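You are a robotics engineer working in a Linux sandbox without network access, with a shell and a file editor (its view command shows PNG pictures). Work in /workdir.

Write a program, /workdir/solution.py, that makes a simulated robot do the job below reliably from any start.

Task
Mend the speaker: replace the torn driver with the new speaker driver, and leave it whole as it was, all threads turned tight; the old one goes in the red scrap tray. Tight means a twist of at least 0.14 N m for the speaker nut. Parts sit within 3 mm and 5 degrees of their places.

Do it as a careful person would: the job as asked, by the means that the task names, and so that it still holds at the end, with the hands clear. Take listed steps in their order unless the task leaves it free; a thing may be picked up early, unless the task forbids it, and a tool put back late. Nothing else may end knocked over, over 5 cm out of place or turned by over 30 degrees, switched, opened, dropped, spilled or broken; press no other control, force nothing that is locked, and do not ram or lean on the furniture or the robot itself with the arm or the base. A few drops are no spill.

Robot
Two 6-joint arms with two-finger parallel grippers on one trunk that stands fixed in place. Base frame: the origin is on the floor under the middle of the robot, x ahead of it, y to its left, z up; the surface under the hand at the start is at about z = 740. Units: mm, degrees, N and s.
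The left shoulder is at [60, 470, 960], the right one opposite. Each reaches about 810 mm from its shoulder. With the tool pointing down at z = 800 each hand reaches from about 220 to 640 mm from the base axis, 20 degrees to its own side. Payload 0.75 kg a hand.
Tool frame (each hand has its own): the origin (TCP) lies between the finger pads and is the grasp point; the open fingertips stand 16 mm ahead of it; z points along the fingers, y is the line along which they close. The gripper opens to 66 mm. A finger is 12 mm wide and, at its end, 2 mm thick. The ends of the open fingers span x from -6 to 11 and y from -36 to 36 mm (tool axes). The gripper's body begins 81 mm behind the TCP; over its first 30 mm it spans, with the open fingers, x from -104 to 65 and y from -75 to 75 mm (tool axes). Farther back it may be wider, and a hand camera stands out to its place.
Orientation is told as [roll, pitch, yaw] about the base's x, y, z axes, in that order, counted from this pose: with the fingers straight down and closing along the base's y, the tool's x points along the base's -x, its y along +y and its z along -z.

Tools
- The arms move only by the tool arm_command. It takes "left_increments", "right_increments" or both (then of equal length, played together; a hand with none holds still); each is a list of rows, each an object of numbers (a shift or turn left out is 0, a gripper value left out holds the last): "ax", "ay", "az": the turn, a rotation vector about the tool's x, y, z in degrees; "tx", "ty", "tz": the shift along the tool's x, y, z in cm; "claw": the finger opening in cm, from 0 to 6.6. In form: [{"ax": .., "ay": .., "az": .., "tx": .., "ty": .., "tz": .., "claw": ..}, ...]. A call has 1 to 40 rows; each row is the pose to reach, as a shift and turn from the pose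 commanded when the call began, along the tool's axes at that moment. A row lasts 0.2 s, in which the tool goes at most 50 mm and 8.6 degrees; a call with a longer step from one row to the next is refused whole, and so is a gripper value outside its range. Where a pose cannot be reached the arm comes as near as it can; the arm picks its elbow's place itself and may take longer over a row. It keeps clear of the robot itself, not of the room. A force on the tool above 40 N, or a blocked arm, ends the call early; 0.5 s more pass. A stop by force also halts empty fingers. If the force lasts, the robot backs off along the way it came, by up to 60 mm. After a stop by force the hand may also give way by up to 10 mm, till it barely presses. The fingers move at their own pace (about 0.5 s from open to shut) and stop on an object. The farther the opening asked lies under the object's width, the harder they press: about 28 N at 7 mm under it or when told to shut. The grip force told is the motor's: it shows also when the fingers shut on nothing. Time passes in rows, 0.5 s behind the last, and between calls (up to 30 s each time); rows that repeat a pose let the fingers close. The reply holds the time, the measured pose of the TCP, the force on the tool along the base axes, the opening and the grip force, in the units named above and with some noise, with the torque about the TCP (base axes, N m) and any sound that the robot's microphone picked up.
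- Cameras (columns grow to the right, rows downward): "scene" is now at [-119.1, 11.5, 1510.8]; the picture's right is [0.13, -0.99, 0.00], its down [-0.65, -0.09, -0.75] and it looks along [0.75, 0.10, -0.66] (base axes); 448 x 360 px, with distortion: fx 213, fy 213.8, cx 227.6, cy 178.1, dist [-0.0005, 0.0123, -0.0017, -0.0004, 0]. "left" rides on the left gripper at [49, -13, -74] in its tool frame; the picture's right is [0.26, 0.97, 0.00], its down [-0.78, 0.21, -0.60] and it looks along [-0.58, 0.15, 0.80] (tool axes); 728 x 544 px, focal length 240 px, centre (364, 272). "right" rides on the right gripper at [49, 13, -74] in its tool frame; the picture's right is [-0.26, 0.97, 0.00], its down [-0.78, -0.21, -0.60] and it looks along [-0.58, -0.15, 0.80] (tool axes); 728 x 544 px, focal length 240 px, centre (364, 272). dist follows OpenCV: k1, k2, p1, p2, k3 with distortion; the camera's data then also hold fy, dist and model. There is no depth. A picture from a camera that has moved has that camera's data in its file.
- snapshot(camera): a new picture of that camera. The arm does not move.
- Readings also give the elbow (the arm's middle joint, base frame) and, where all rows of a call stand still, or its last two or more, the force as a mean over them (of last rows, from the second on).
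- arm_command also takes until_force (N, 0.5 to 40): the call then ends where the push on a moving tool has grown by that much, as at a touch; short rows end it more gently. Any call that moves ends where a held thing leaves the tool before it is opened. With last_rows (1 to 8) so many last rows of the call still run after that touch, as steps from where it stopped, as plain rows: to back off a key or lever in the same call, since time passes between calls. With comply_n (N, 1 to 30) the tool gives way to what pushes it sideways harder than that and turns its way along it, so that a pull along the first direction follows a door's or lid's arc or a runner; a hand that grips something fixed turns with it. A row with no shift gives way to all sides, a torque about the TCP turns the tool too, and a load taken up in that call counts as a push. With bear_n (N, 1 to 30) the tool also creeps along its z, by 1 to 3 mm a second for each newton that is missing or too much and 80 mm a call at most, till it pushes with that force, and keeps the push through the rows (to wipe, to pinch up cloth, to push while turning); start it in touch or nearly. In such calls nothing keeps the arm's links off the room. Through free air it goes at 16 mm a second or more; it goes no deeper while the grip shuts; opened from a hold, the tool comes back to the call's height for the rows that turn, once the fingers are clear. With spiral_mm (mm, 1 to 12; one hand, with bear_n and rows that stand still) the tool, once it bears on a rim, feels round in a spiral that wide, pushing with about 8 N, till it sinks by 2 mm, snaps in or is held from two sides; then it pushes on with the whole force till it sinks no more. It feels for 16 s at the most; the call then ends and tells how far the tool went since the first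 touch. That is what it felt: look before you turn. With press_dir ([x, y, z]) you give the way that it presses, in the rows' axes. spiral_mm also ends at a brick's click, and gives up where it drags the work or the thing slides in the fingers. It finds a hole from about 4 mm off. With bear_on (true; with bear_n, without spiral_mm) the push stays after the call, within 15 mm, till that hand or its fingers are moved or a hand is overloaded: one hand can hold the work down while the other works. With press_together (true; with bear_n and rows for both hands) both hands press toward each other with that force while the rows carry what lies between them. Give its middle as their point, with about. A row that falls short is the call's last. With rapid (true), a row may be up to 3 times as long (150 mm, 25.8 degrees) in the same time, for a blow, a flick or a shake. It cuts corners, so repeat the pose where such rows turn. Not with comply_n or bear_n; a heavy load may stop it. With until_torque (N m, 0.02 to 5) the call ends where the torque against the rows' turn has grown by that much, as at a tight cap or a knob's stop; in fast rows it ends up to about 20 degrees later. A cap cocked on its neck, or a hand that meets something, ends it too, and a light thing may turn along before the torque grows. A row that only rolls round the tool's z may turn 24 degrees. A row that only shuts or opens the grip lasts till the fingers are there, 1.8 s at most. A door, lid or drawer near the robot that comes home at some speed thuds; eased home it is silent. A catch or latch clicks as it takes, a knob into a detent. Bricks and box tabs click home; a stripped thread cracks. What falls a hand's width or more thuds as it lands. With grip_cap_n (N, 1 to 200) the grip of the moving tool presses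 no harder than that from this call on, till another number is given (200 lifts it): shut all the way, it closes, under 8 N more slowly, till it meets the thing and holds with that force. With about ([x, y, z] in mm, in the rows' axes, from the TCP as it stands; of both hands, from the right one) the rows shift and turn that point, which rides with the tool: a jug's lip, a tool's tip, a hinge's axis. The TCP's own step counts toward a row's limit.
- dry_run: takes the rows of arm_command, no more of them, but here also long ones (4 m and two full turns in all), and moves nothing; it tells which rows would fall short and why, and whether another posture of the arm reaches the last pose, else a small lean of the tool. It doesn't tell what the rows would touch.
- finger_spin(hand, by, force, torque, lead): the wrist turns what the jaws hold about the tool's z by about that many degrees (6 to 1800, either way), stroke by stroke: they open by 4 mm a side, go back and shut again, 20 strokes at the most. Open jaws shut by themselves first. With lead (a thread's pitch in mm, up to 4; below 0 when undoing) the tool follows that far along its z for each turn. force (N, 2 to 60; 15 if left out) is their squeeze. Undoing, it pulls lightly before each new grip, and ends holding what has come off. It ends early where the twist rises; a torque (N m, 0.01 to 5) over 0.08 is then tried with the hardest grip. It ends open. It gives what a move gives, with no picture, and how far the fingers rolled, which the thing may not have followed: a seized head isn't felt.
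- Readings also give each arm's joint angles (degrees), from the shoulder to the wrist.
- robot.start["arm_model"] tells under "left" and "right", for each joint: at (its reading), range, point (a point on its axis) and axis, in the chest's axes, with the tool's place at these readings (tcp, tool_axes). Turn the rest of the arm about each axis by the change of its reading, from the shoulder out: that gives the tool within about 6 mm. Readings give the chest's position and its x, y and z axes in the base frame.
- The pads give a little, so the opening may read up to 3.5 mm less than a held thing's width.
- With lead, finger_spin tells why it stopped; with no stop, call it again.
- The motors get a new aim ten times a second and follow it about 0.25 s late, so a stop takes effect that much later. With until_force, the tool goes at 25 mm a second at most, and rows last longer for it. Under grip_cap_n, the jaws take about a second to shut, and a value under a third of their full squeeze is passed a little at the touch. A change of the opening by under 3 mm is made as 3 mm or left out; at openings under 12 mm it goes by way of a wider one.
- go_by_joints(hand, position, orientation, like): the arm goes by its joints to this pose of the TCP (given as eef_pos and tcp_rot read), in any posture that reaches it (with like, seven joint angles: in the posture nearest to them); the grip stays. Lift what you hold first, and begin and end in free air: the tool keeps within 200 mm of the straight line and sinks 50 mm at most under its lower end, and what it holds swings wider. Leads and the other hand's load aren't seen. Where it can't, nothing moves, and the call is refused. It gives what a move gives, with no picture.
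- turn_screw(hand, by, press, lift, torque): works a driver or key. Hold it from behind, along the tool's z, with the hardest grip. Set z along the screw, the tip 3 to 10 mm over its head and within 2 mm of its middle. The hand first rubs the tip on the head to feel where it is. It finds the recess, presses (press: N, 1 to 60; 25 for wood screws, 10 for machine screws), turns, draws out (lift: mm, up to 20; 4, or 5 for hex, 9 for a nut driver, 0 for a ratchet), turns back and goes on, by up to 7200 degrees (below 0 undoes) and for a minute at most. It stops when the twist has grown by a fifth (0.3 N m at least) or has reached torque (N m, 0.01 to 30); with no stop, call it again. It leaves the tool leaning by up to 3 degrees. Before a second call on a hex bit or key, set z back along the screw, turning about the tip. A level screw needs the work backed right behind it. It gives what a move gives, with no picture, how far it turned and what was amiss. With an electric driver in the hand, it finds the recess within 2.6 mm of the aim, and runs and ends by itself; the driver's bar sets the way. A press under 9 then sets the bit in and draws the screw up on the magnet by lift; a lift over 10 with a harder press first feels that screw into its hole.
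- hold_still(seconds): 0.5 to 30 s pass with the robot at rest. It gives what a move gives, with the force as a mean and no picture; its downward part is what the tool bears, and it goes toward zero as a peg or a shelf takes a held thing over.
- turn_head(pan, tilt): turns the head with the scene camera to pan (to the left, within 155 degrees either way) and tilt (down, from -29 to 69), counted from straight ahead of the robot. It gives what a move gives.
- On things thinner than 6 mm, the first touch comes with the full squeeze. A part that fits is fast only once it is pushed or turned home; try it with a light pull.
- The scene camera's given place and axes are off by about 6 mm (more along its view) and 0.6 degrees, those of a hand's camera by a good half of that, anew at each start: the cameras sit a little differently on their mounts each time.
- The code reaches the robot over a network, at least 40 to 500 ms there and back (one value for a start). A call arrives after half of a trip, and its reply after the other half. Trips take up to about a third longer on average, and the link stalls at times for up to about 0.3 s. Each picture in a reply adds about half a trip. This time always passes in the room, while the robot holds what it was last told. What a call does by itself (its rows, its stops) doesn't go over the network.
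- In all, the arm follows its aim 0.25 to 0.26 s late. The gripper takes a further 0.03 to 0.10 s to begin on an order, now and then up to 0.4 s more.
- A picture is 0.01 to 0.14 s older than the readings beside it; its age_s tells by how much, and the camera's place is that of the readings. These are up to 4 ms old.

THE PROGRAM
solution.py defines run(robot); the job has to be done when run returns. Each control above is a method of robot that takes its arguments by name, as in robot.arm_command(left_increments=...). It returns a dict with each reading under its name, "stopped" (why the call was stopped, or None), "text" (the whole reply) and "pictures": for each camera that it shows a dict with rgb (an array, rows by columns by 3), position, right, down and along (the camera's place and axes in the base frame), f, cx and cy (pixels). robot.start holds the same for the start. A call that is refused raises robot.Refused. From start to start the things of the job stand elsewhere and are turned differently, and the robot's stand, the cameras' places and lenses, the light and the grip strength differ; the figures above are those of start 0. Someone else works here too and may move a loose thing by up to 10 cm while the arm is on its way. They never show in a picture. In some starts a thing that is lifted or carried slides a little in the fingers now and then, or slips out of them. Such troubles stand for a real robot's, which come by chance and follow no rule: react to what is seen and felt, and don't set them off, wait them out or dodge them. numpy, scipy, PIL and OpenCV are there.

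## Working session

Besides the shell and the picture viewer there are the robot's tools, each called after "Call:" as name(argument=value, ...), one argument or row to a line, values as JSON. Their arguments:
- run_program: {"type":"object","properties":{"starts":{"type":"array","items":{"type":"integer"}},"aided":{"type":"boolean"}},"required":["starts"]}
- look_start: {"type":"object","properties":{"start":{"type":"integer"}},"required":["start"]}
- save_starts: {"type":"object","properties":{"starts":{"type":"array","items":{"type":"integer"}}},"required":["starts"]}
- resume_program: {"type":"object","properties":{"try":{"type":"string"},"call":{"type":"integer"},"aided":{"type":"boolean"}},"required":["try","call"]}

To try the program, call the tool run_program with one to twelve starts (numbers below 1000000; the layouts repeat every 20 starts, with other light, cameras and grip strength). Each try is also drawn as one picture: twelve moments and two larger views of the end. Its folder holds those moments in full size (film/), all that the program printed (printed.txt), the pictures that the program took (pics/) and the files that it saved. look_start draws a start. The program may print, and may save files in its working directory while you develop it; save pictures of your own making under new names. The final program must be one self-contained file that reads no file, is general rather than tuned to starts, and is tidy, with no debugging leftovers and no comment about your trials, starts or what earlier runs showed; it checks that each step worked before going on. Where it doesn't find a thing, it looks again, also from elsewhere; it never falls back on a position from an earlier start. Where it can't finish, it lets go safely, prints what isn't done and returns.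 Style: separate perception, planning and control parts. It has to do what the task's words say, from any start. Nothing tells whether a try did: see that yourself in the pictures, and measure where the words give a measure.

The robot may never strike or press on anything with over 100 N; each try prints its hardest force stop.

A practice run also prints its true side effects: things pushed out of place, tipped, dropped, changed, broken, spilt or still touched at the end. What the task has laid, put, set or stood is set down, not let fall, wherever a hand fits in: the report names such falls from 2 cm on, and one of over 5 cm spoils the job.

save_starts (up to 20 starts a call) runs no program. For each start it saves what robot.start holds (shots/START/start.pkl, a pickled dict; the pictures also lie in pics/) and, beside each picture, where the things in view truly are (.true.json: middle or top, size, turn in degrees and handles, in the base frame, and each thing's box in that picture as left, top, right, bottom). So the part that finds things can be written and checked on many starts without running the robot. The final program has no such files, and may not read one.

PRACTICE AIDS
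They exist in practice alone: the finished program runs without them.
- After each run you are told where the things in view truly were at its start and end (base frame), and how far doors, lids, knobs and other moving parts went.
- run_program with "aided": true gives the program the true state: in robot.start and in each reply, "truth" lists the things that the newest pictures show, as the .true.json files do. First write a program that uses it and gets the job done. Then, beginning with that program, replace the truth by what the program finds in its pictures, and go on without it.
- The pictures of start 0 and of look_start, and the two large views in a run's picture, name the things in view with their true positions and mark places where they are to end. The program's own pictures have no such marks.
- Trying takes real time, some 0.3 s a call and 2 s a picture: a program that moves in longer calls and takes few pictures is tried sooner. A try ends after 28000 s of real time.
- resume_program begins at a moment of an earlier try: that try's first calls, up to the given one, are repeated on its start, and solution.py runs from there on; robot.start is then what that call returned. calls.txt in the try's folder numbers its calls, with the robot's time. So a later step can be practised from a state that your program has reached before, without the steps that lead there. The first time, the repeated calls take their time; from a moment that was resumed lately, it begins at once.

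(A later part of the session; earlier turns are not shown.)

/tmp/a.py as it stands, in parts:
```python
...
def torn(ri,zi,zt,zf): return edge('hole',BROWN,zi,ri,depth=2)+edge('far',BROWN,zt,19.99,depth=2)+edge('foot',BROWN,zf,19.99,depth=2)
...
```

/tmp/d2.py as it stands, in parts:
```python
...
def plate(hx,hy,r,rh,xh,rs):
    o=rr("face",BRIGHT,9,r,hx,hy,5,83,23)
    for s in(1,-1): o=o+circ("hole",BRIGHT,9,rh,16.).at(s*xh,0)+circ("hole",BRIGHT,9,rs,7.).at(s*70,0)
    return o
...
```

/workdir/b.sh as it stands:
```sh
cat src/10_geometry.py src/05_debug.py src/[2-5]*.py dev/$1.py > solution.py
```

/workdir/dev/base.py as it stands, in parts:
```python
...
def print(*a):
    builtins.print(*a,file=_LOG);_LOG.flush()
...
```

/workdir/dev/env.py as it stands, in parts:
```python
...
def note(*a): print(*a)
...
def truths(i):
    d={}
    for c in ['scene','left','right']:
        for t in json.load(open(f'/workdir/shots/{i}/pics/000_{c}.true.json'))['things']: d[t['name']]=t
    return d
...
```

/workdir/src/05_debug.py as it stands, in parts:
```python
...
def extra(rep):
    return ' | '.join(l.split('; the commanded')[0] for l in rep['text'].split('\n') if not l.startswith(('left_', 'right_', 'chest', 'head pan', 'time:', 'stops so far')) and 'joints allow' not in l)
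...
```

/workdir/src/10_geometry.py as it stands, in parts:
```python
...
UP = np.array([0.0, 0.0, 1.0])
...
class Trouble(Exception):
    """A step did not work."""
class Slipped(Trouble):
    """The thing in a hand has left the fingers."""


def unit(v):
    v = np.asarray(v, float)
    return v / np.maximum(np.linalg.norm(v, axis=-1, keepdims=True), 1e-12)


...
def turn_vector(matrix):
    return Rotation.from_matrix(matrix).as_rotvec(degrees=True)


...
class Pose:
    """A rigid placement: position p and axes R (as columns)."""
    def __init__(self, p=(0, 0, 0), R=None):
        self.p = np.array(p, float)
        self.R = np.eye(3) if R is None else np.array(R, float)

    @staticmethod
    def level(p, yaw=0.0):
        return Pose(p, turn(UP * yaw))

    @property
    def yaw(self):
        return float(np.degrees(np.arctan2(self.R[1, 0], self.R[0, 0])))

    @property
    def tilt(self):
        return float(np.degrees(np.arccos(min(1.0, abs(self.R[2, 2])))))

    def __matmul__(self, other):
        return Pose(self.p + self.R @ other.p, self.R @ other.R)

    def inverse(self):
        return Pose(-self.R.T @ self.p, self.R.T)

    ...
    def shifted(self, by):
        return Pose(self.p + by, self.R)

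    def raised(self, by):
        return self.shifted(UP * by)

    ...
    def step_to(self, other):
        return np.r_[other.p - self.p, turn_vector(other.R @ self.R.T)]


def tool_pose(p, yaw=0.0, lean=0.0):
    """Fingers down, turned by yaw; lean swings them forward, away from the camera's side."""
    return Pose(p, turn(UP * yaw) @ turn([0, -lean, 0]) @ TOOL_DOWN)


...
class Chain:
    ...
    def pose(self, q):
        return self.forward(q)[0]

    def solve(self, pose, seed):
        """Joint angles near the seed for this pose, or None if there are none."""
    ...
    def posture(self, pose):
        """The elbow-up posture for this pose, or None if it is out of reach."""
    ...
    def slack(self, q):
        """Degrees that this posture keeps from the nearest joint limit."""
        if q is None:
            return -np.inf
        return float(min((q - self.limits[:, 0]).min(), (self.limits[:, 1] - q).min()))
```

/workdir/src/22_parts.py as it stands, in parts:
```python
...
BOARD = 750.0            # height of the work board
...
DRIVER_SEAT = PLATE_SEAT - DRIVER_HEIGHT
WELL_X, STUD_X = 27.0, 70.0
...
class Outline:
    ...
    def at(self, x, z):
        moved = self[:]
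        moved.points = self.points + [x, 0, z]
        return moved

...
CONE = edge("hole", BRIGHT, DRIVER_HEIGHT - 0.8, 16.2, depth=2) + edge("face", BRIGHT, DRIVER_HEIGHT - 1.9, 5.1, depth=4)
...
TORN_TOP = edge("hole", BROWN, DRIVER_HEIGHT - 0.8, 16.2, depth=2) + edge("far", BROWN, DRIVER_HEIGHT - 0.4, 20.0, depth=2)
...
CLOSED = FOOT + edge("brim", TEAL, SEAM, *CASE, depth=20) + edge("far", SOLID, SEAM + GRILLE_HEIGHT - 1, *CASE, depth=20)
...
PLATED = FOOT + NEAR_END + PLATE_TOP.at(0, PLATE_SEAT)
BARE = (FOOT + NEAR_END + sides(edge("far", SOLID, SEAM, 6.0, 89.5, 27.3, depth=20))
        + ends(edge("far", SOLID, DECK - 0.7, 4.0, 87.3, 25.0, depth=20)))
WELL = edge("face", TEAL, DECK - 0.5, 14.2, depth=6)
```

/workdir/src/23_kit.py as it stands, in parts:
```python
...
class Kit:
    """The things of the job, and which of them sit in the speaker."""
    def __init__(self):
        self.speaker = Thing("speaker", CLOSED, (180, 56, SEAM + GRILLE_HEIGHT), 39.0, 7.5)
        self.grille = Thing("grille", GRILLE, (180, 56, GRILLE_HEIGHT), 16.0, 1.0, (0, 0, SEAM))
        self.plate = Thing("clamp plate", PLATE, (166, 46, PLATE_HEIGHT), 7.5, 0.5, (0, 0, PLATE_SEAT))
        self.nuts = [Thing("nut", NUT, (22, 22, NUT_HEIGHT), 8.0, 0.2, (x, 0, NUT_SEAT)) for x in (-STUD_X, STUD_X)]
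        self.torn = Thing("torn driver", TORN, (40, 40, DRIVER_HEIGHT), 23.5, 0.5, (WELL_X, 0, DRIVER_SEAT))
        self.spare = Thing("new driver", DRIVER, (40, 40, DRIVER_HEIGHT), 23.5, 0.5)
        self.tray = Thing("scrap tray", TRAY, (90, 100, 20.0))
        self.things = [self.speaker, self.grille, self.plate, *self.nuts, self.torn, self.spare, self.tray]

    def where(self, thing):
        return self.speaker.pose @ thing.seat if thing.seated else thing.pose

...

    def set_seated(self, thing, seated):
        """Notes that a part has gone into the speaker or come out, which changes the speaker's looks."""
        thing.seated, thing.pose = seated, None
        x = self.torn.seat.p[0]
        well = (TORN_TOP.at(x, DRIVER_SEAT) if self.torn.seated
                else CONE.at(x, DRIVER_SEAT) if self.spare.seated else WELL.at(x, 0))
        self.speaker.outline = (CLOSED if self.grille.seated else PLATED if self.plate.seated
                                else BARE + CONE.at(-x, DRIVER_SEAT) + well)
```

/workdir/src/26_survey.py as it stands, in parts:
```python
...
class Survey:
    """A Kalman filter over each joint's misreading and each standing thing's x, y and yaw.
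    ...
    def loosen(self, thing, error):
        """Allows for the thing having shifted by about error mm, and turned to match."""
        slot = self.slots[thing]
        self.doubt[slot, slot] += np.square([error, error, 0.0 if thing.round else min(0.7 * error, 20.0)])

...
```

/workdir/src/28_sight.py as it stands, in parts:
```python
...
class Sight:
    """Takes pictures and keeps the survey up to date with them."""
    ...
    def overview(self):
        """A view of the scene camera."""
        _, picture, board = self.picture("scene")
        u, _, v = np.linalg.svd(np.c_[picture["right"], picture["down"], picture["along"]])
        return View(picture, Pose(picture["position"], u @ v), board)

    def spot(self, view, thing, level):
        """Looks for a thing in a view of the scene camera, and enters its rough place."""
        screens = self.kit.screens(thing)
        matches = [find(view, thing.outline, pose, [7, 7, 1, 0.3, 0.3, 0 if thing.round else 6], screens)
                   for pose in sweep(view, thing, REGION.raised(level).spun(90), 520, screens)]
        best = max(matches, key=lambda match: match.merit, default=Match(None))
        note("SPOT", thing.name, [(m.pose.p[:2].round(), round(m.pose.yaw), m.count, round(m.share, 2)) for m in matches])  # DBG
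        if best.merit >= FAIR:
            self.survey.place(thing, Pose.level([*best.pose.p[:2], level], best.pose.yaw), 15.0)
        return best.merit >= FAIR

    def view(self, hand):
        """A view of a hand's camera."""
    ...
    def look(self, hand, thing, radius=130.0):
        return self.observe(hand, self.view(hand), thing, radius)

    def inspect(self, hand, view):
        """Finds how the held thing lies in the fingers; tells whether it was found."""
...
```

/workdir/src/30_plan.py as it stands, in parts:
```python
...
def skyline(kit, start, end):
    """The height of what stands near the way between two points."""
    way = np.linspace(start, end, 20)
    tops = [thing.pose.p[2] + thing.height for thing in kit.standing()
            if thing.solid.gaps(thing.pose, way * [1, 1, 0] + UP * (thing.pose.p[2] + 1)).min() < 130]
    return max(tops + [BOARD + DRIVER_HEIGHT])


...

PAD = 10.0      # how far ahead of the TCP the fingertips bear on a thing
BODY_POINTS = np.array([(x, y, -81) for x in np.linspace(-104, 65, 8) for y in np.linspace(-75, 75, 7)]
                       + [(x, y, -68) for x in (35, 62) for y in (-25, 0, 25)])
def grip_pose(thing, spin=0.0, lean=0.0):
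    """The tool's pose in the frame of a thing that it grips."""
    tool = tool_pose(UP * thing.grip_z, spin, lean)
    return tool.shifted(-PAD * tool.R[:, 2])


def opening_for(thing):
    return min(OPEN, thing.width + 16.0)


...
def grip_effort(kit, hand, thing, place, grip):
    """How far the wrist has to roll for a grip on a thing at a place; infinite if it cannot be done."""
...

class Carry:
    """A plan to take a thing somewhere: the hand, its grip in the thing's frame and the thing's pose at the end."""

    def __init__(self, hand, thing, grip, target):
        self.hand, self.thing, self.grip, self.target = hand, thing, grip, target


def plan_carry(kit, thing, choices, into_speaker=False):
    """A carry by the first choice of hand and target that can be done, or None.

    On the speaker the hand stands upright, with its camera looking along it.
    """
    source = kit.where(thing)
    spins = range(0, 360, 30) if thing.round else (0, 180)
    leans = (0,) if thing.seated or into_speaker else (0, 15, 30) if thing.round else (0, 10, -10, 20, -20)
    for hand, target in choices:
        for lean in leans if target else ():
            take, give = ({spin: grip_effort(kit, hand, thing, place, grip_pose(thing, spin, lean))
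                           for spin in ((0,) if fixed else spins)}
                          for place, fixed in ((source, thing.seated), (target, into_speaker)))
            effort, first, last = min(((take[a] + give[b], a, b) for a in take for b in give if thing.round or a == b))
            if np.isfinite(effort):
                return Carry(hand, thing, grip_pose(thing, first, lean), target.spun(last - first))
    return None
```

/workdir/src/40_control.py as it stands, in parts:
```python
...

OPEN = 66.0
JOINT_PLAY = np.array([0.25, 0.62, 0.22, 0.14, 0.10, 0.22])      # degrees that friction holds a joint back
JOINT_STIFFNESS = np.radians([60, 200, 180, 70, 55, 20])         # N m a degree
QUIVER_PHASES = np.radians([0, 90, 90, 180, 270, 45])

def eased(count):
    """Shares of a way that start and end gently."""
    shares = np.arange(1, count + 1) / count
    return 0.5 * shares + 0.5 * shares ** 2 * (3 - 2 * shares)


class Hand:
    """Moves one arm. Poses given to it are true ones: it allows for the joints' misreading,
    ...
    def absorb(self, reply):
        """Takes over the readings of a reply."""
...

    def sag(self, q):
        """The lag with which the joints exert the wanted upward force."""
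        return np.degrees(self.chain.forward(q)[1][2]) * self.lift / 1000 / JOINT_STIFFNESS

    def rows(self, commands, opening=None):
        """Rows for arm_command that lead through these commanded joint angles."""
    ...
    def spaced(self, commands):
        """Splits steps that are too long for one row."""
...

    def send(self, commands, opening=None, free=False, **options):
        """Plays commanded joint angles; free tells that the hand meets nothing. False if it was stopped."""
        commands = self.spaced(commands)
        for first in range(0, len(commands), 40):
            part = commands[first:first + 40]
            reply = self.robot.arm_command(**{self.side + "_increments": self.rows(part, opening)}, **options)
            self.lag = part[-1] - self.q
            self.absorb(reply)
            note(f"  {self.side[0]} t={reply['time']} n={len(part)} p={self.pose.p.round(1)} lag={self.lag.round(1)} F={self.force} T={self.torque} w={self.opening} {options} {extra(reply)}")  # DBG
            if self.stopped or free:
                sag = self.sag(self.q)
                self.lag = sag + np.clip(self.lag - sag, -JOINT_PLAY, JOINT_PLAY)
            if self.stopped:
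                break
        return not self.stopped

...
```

```bash
cd /workdir; python3 - <<'E'
import re
p='src/40_control.py'; s=open(p).read()
i=s.index('    def send(')
s=s[:i]+'''    def send(self, commands, opening=None, **options):
        """Plays commanded joint angles; False if the robot stopped before their end."""
        commands = self.spaced(commands)
        for first in range(0, len(commands), 40):
            part = commands[first:first + 40]
            reply = self.robot.arm_command(**{self.side + "_increments": self.rows(part, opening)}, **options)
            self.lag = part[-1] - self.q
            self.absorb(reply)
            note(f"  {self.side[0]} #{calls()} t={reply['time']} n={len(part)} p={self.pose.p.round(1)} q6={self.q[5]:.0f} lag={self.lag.round(1)} F={self.force} T={self.torque} w={self.opening} {options or ''} {extra(reply)}")  # DBG
            if "commanded pose" in self.text:
                self.lag = np.zeros(6)
            if self.held and ("left the tool" in self.text or self.opening < self.held.width - 7):
                raise Slipped(f"the {self.held.name} slipped out of the fingers", self)
            if self.stopped:
                break
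        return not self.stopped

    def path(self, goals, pace):
        """Read joint angles, about pace mm apart, along the straight ways from pose to pose."""
        start, q, path = self.pose, self.q + self.offset, []
        for goal in goals:
            near = np.abs(start.step_to(goal)[3:]).max() < 15 and np.linalg.norm(goal.p - start.p) < 100
            end = self.chain.solve(goal, q) if near else self.chain.posture(goal)
            if self.chain.slack(end) < 0:
                raise Trouble(f"the {self.side} hand cannot reach {goal.p.round()}")
            count = int(np.ceil(1.3 * max(np.linalg.norm(goal.p - start.p) / pace, np.abs(end - q).max() / 7, 0.5)))
            for share in eased(count):
                seed = q + (end - q) * share
                straight = self.chain.solve(Pose(start.p + (goal.p - start.p) * share, self.chain.pose(seed).R), seed)
                usable = self.chain.slack(straight) > 0 and np.abs(straight - seed).max() < 40
                path.append((straight if usable else seed) - self.offset)
            start, q = goal, end
        return path

    def led(self, path):
        """Commands that make the joints follow a path: each leads by its friction's play."""
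        commands, last, lead = [], self.q, np.clip(self.lag - self.sag(self.q), -JOINT_PLAY, JOINT_PLAY)
        for q in path:
            moving = np.abs(q - last) > 0.03
            lead, last = np.where(moving, np.sign(q - last) * JOINT_PLAY, lead), np.where(moving, q, last)
            commands.append(q + self.sag(q) + lead)
        return commands

    def quivering(self, path, strengths):
        """Commands that shake the joints along a path, so that their friction does not hold them back."""
        return [q + self.sag(q) + strength * JOINT_PLAY * np.sin(np.pi / 2 * k + QUIVER_PHASES)
                for k, (q, strength) in enumerate(zip(path, strengths))]

    def reach(self, *goals, pace=30.0, opening=None):
        """Goes straight from pose to pose; the hand may touch something on the way."""
        if not self.send(self.led(self.path(goals, pace)), opening):
            raise Trouble(f"the {self.side} hand was stopped")

    def move(self, *goals, pace=30.0, opening=None):
        """The same through free air, where the joints cannot lag by much."""
        self.reach(*goals, pace=pace, opening=opening)
        sag = self.sag(self.q)
        self.lag = sag + np.clip(self.lag - sag, -2.2 * JOINT_PLAY, 2.2 * JOINT_PLAY)

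    def glide(self, goal, pace=1.6):
        """Goes to a pose quivering, and calms down there; the hand yields to what guides it."""
        path = self.path([goal], pace)
        strengths = np.r_[np.full(len(path), 1.8), np.linspace(1.8, 0.5, 8), 0]
        if not self.send(self.quivering(path + [path[-1]] * 9, strengths)):
            raise Trouble(f"the {self.side} hand was stopped")

    def settle(self, goal, tolerance=1.0):
        """Comes to rest at a pose in free air, and learns from what is left where the command stands."""
        for _ in range(4):
            self.glide(goal, 8.0)
            sag = self.sag(self.q)
            self.lag = sag + 0.5 * (self.lag - sag)
            error = self.pose.step_to(goal)
            note(f"    settle {error.round(1)}")  # DBG
            if np.linalg.norm(error[:2]) < tolerance and abs(error[2]) < 2 * tolerance:
                break

    def bear(self, lift, rows=3):
        """Changes the upward force that the hand exerts where it is."""
        before = self.sag(self.q)
        self.lift = lift
        change = self.sag(self.q) - before
        return self.send([self.q + self.lag + change * (k + 1) / rows for k in range(rows)])

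    def roll(self, angle, pace=22.0, **options):
        """Turns the last joint alone, to this angle; False if it was stopped."""
        start = self.q + self.lag
        count = int(abs(angle - start[5]) / pace) + 1
        return self.send(np.linspace(start, np.r_[start[:5], angle], count + 1)[1:], **options)

    def grip(self, opening):
        """Moves the fingers alone."""
        self.send([self.q + self.lag] * 2, opening)
'''
s=s.replace('''    def sag(self, q):''','''    @property
    def hang(self):
        """How far the hand, with what it holds, reaches down from the TCP."""
        return max(FINGERTIP, -(self.pose.R @ self.hold.p)[2]) if self.held else FINGERTIP

    def sag(self, q):''')
s=s.replace('OPEN = 66.0\n','')
open(p,'w').write(s)

p='src/10_geometry.py'; s=open(p).read()
s=s.replace('''    """The thing in a hand has left the fingers."""
''','''    """The thing in a hand has left the fingers."""

    def __init__(self, message, hand):
        super().__init__(message)
        self.hand = hand
''')
open(p,'w').write(s)

p='src/23_kit.py'; s=open(p).read()
s=s.replace('''23.5, 0.5, (WELL_X, 0, DRIVER_SEAT))''','''23.5, 0.5)''')
i=s.index('    def set_seated')
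s=s[:i]+'''    def set_well(self, x):
        """Notes which well holds the torn driver."""
        self.torn.seat = self.spare.seat = Pose((x, 0, DRIVER_SEAT))
        self.set_seated(self.torn, True)

    def set_seated(self, thing, seated):
        """Notes that a part has gone into the speaker or come out, which changes the speaker's looks."""
        thing.seated, thing.pose = seated, None
        self.speaker.outline = CLOSED if self.grille.seated else PLATED if self.plate.seated else BARE
        if self.speaker.outline is BARE and self.torn.seat:
            x = self.torn.seat.p[0]
            well = (TORN_TOP.at(x, DRIVER_SEAT) if self.torn.seated
                    else CONE.at(x, DRIVER_SEAT) if self.spare.seated else WELL.at(x, 0))
            self.speaker.outline = BARE + CONE.at(-x, DRIVER_SEAT) + well
'''
open(p,'w').write(s)

p='src/28_sight.py'; s=open(p).read()
s=s.replace("best.pose.yaw), 15.0)","best.pose.yaw), 20.0)")
open(p,'w').write(s)

p='src/30_plan.py'; s=open(p).read()
s=s.replace('''PAD = 10.0      # how far ahead of the TCP the fingertips bear on a thing
''','''OPEN = 66.0
FINGERTIP = 16.0    # how far ahead of the TCP the fingers end,
PAD = 10.0          # and where they bear on a thing
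''')
i=s.index('class Carry')
s=s[:i]+'''class Carry:
    """A plan to take a thing somewhere: the hand, its grip in the thing's frame, the place
    to go to, and by how much more a round thing is turned on the way."""

    def __init__(self, hand, thing, grip, target, spin=0.0):
        self.hand, self.thing, self.grip, self.target, self.spin = hand, thing, grip, target, spin


def plan_carry(kit, hand, thing, target, into_speaker=False):
    """A carry of a thing by this hand to a target, or None.

    On the speaker the hand stands upright, with its camera looking along it.
    """
    source = kit.where(thing)
    spins = range(0, 360, 30) if thing.round else (0, 180)
    leans = (0,) if thing.seated or into_speaker else (0, 15, 30) if thing.round else (0, 10, -10, 20, -20)
    for lean in leans if target else ():
        take, give = ({spin: grip_effort(kit, hand, thing, place, grip_pose(thing, spin, lean))
                       for spin in ((0,) if fixed else spins)}
                      for place, fixed in ((source, thing.seated), (target, into_speaker)))
        effort, first, last = min(((take[a] + give[b], a, b) for a in take for b in give if thing.round or a == b))
        if np.isfinite(effort):
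            return Carry(hand, thing, grip_pose(thing, first, lean), target, last - first)
    return None


def viewpoint(hand, point, rise, spin=0.0):
    """A pose from which a hand's camera has a point in sight, about rise mm under the fingers."""
    way = (point - hand.chain.shoulder) * [1, 1, 0]
    distance = np.linalg.norm(way)
    back = distance - np.clip(distance, 240.0, 500.0)
    heading = np.degrees(np.arctan2(way[1], way[0]))
    return tool_pose(point - back * unit(way) + UP * rise, heading + spin * (back == 0),
                     np.degrees(np.arctan2(back, rise + 75.0)))
'''
open(p,'w').write(s)
E
cat > dev/plancheck.py <<'E'
exec(open('/workdir/dev/env.py').read())
class R: pass
def dist(h,p): return np.linalg.norm((p-h.chain.shoulder)[:2])
for i in range(20):
    r=R();r.start=start(i);T=truths(i);L,Rr=Hand(r,'left'),Hand(r,'right');kit=Kit()
    if i==0: print(L.chain.shoulder,np.linalg.norm(L.chain.tool.p-L.chain.points[4]))
    b=T['work board'];lf=T['speaker leaflet']
    s=T['speaker body'];d=T.get('speaker driver');t=T.get('scrap tray')
    print(i,'board',b['centre'][:2],b['yaw'],'leaf',lf['centre'][:2],'spk',s['centre'][:2],s['yaw'],'drv',d and d['centre'][:2],'tray',t and t['centre'][:2], [k for k in T if k not in('work board','speaker leaflet','speaker body','speaker driver','scrap tray','red scrap tray','speaker grille')])
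E
python3 dev/plancheck.py
```

```text
[ 60.1 470.2 960. ] 199.74338537233223
0 board [541.0, 184.0] -94.0 leaf [714.0, 173.0] spk [518.0, 199.0] -121.0 drv [446.0, -21.0] tray [558.0, -215.0] []Traceback (most recent call last):
  File "/workdir/dev/plancheck.py", line 7, in <module>
    b=T['work board'];lf=T['speaker leaflet']
                         ~^^^^^^^^^^^^^^^^^^^
KeyError: 'speaker leaflet'
```

```bash
cd /workdir; sed -i "s/lf=T\['speaker leaflet'\]/lf=T.get('speaker leaflet')/; s/lf\['centre'\]\[:2\]/lf and lf['centre'][:2]/" dev/plancheck.py; python3 dev/plancheck.py
```

```text
[ 60.1 470.2 960. ] 199.74338537233223
0 board [541.0, 184.0] -94.0 leaf [714.0, 173.0] spk [518.0, 199.0] -121.0 drv [446.0, -21.0] tray [558.0, -215.0] []
1 board [542.0, 226.0] -91.0 leaf None spk [492.0, 384.0] -72.0 drv [509.0, 171.0] tray [565.0, -197.0] []
2 board [551.0, 243.0] -93.0 leaf [724.0, 233.0] spk [437.0, 280.0] -131.0 drv [552.0, 124.0] tray [547.0, -194.0] []
3 board [463.0, 148.0] -92.0 leaf [637.0, 141.0] spk [476.0, 279.0] -107.0 drv [308.0, 161.0] tray [390.0, -284.0] []
4 board [452.0, 130.0] -91.0 leaf [626.0, 128.0] spk [422.0, 101.0] -120.0 drv [393.0, -67.0] tray [398.0, -292.0] []
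5 board [479.0, 125.0] -89.0 leaf [652.0, 128.0] spk [462.0, 209.0] -113.0 drv [336.0, 98.0] tray [452.0, -304.0] []
6 board [448.0, 240.0] -91.0 leaf [621.0, 236.0] spk [428.0, 383.0] -137.0 drv [392.0, 137.0] tray [444.0, -163.0] []
7 board [527.0, 99.0] -89.0 leaf None spk [521.0, -102.0] -87.0 drv [445.0, 188.0] tray [450.0, -361.0] []
8 board [454.0, 206.0] -88.0 leaf [627.0, 211.0] spk [456.0, 229.0] -72.0 drv [430.0, 22.0] tray [427.0, -215.0] []
9 board [468.0, 144.0] -90.0 leaf [641.0, 144.0] spk [308.0, -23.0] -100.0 drv [451.0, 195.0] tray [404.0, -289.0] []
10 board [447.0, 18.0] -90.0 leaf [621.0, 19.0] spk [410.0, 86.0] -110.0 drv [394.0, -73.0] tray [475.0, -382.0] []
11 board [585.0, 189.0] -94.0 leaf None spk [429.0, 184.0] -58.0 drv [598.0, 269.0] tray [544.0, -235.0] []
12 board [461.0, 208.0] -88.0 leaf [635.0, 213.0] spk [326.0, 106.0] -88.0 drv [393.0, 342.0] tray [322.0, -188.0] []
13 board [521.0, 68.0] -86.0 leaf [695.0, 81.0] spk [448.0, 166.0] -133.0 drv [498.0, -118.0] tray [436.0, -394.0] []
14 board [495.0, 175.0] -90.0 leaf [669.0, 175.0] spk [399.0, 286.0] -73.0 drv [452.0, 108.0] tray [566.0, -235.0] []
15 board [577.0, 169.0] -86.0 leaf None spk [412.0, 229.0] -65.0 drv [476.0, 20.0] tray [545.0, -238.0] []
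16 board [526.0, 268.0] -89.0 leaf [700.0, 272.0] spk [519.0, 265.0] -69.0 drv [402.0, 249.0] tray [532.0, -178.0] []
17 board [547.0, 97.0] -86.0 leaf [720.0, 108.0] spk [507.0, 185.0] -58.0 drv [583.0, 17.0] tray [589.0, -324.0] []
18 board [478.0, 143.0] -84.0 leaf [651.0, 160.0] spk [402.0, 194.0] -43.0 drv [459.0, -58.0] tray [427.0, -270.0] []
19 board [522.0, 89.0] -92.0 leaf [695.0, 82.0] spk [390.0, 91.0] -59.0 drv [522.0, -113.0] tray [530.0, -321.0] []
```

```bash
cd /workdir; cat > src/44_mechanic.py <<'E'


# =============================================================================
# Control: finding, taking and setting down
# =============================================================================

PARKING = {"left": tool_pose((340, 470, 1000)), "right": tool_pose((340, -470, 1000))}
HEAD_TURNS = [(8, 41), (-12, 46), (28, 46), (8, 58)]
TOUR = {"left": [(x, y) for x in (300, 440, 560) for y in (420, 150)],
        "right": [(x, y) for x in (300, 440, 560) for y in (-340, -110)]}


class Mechanic:
    """The two hands, guided by the cameras."""

    def __init__(self, robot):
        self.robot, self.kit = robot, Kit()
        self.left, self.right = self.hands = [Hand(robot, side) for side in ("left", "right")]
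        self.survey = Survey(self.hands, self.kit.things)
        self.sight = Sight(robot, self.survey, self.kit)
        self.bench = None

    def other(self, hand):
        return self.right if hand is self.left else self.left

    def nearest(self, point):
        return min(self.hands, key=lambda hand: np.linalg.norm(point - hand.chain.shoulder))

    def cross(self, hand, goal, opening=None):
        """Goes to a pose, over the things that stand in the way."""
        start = hand.pose
        step = start.step_to(goal)
        height = skyline(self.kit, start.p, goal.p) + hand.hang + 16
        corners = [pose.raised(height - pose.p[2]) for pose in (start, goal) if pose.p[2] < height - 2]
        direct = np.linalg.norm(step[:2]) < 6 and np.linalg.norm(step[3:]) < 6
        hand.move(*([] if direct else corners), goal, opening=opening)

    def park(self, hand):
        if np.linalg.norm(hand.pose.p - PARKING[hand.side].p) > 40:
            self.cross(hand, PARKING[hand.side])

    def travel(self, hand, goal, opening=None):
        """Goes to a pose, with the other hand out of the way."""
        self.park(self.other(hand))
        self.cross(hand, goal, opening)

    def glance(self, hand, thing, rise=160.0, spin=0.0, radius=150.0):
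        """Looks for a thing from high over its place."""
        self.travel(hand, viewpoint(hand, thing.pose.p + UP * thing.height / 2, rise, spin), None if hand.held else OPEN)
        return self.sight.look(hand, thing, radius)

    def locate(self, thing, level=BOARD):
        """Finds a thing afresh: near its last place, else in the scene camera's pictures, else on a tour with the hands."""
        if thing.pose is not None:
            hand, last = self.nearest(thing.pose.p), thing.pose
            for rise, spin in ((160, 0), (200, 90), (200, -90)):
                self.survey.place(thing, last, 30.0)
                if self.glance(hand, thing, rise, spin):
                    return
        for pan, tilt in HEAD_TURNS if thing.width > 30 else ():
            for hand in self.hands:
                self.park(hand)
            self.robot.turn_head(pan=pan, tilt=tilt)
            if self.sight.spot(self.sight.overview(), thing, level) and self.glance(self.nearest(thing.pose.p), thing):
                return
        for hand in self.hands:
            for x, y in TOUR[hand.side]:
                self.survey.place(thing, Pose.level((x, y, level), 90.0), 30.0)
                if self.glance(hand, thing, 200.0, radius=200.0):
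                    return
        thing.pose = None
        raise Trouble(f"the {thing.name} was not found")

    def check(self, hand, thing):
        """Looks at a thing from where the hand is; if it does not show, searches it and breaks off the step."""
        if not self.sight.look(hand, thing):
            self.locate(thing, thing.pose.p[2])
            raise Trouble(f"the {thing.name} was not where it had been")

    def hover(self, hand, thing, grip):
        """Brings the open fingers over a thing, to right above this grip on it."""
        kit = self.kit
        anchor = kit.speaker if thing.seated else thing
        clear = thing.height - grip.p[2] + FINGERTIP + 9
        planned = kit.where(thing) @ grip
        back = 0 if anchor.round else 30 * unit(planned.R[:, 0] * [1, 1, 0])
        self.survey.loosen(anchor, 1.0)
        self.travel(hand, planned.raised(clear + 50).shifted(back), OPEN)
        self.check(hand, anchor)
        for _ in range(3):
            goal = kit.where(thing) @ grip
            if np.abs(planned.step_to(goal)).max() > 35:
                raise Trouble(f"the {anchor.name} has been moved")
            hand.move(goal.raised(clear))
            self.check(hand, anchor)
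            if np.abs(goal.step_to(kit.where(thing) @ grip)).max() < 6:
                return hand.settle((kit.where(thing) @ grip).raised(clear), 1.2)
        raise Trouble(f"the {anchor.name} does not keep its place")

    def close_on(self, hand, thing, grip):
        """Lowers the hovering hand and shuts the fingers on a thing."""
        place = self.kit.where(thing)
        hand.reach(place @ grip, pace=10.0, opening=opening_for(thing))
        before = hand.pose
        hand.grip(0)
        if not -5 < hand.opening - thing.width < 3:
            self.let_go(hand, thing)
            raise Trouble(f"the fingers did not get the {thing.name}")
        hand.held, hand.hold = thing, gripped_pose(thing, before.inverse() @ place)

    def let_go(self, hand, thing):
        """Opens the fingers and draws them up, clear of a thing."""
        hand.held, hand.lift = None, 0.0
        hand.send([hand.q] * 2, opening_for(thing))
        hand.reach(hand.pose.raised(thing.height - thing.grip_z + 20), pace=10.0)

    def take_up(self, hand, rise):
        """Lifts the gripped thing off its place, and looks how it lies in the fingers."""
        thing, start = hand.held, hand.pose
        if thing.seated:
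            self.kit.set_seated(thing, False)
            self.survey.loosen(self.kit.speaker, 1.5)
        thing.pose = None
        hand.lift = thing.weight
        hand.glide(start.raised(rise), 4.0)
        if hand.pose.p[2] < start.p[2] + rise / 2:
            raise Trouble(f"the {thing.name} did not come up")
        self.sight.inspect(hand, self.sight.view(hand))

    def pick(self, carry):
        hand, thing = carry.hand, carry.thing
        self.hover(hand, thing, carry.grip)
        self.close_on(hand, thing, carry.grip)
        hand.hold = hand.hold @ Pose.level((0, 0, 0), -carry.spin)
        self.take_up(hand, 26.0 if thing.seated else 14.0)

    def put(self, hand, target):
        """Sets the held thing down at a target and looks at it there."""
        thing = hand.held
        self.travel(hand, (target @ hand.hold.inverse()).raised(14))
        self.sight.inspect(hand, self.sight.view(hand))
        hand.reach((target @ hand.hold.inverse()).raised(-4), pace=4.0)
        hand.bear(-1.5)
        self.survey.place(thing, Pose.level([*(hand.pose @ hand.hold).p[:2], target.p[2]], target.yaw), 2.0, hand)
        self.let_go(hand, thing)

    def fetch(self, hand, thing, target, into_speaker=False):
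        """Gets a thing into a hand, gripped so that it can go to a target; the other hand passes it on if need be."""
        if hand.held is thing:
            return
        other = self.other(hand)
        if other.held is thing or plan_carry(self.kit, hand, thing, target, into_speaker) is None:
            self.shift(other, thing, self.bench.relay(thing, other, hand))
        carry = plan_carry(self.kit, hand, thing, target, into_speaker)
        if carry is None:
            raise Trouble(f"the {thing.name} is out of reach")
        self.pick(carry)

    def shift(self, hand, thing, target):
        """Takes a thing to a target with this hand."""
        if hand.held is not thing:
            carry = plan_carry(self.kit, hand, thing, target)
            if carry is None:
                raise Trouble(f"the {self.other(hand).side} hand cannot be given the {thing.name}")
            self.pick(carry)
        self.put(hand, target)
E
cat >> src/30_plan.py <<'E'


def gripped_pose(thing, seen):
    """A thing's pose in the tool's frame once the fingers have centred and squared it."""
    square = turn_vector(seen.R) * [0, 0, 0]
    across = seen.R[:, 2] - seen.R[1, 2] * np.array([0, 1.0, 0])
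    up = unit(across)
    side = np.array([0, np.sign(seen.R[1, 1]), 0]) if not thing.round else unit(np.cross(up, seen.R[:, 0]))
    return Pose(seen.p * [1, 0, 1], np.c_[np.cross(side, up), side, up])
E
python3 - <<'E'
p='/workdir/src/30_plan.py'; s=open(p).read()
s=s.replace('''    square = turn_vector(seen.R) * [0, 0, 0]
    across = seen.R[:, 2] - seen.R[1, 2] * np.array([0, 1.0, 0])
    up = unit(across)
    side = np.array([0, np.sign(seen.R[1, 1]), 0]) if not thing.round else unit(np.cross(up, seen.R[:, 0]))
''','''    up = unit(seen.R[:, 2] * [1, 0, 1])
    side = unit(np.cross(up, seen.R[:, 0]) if thing.round else seen.R[:, 1] * [0, 1, 0])
''')
open(p,'w').write(s)
E
```

```text
(no output)
```

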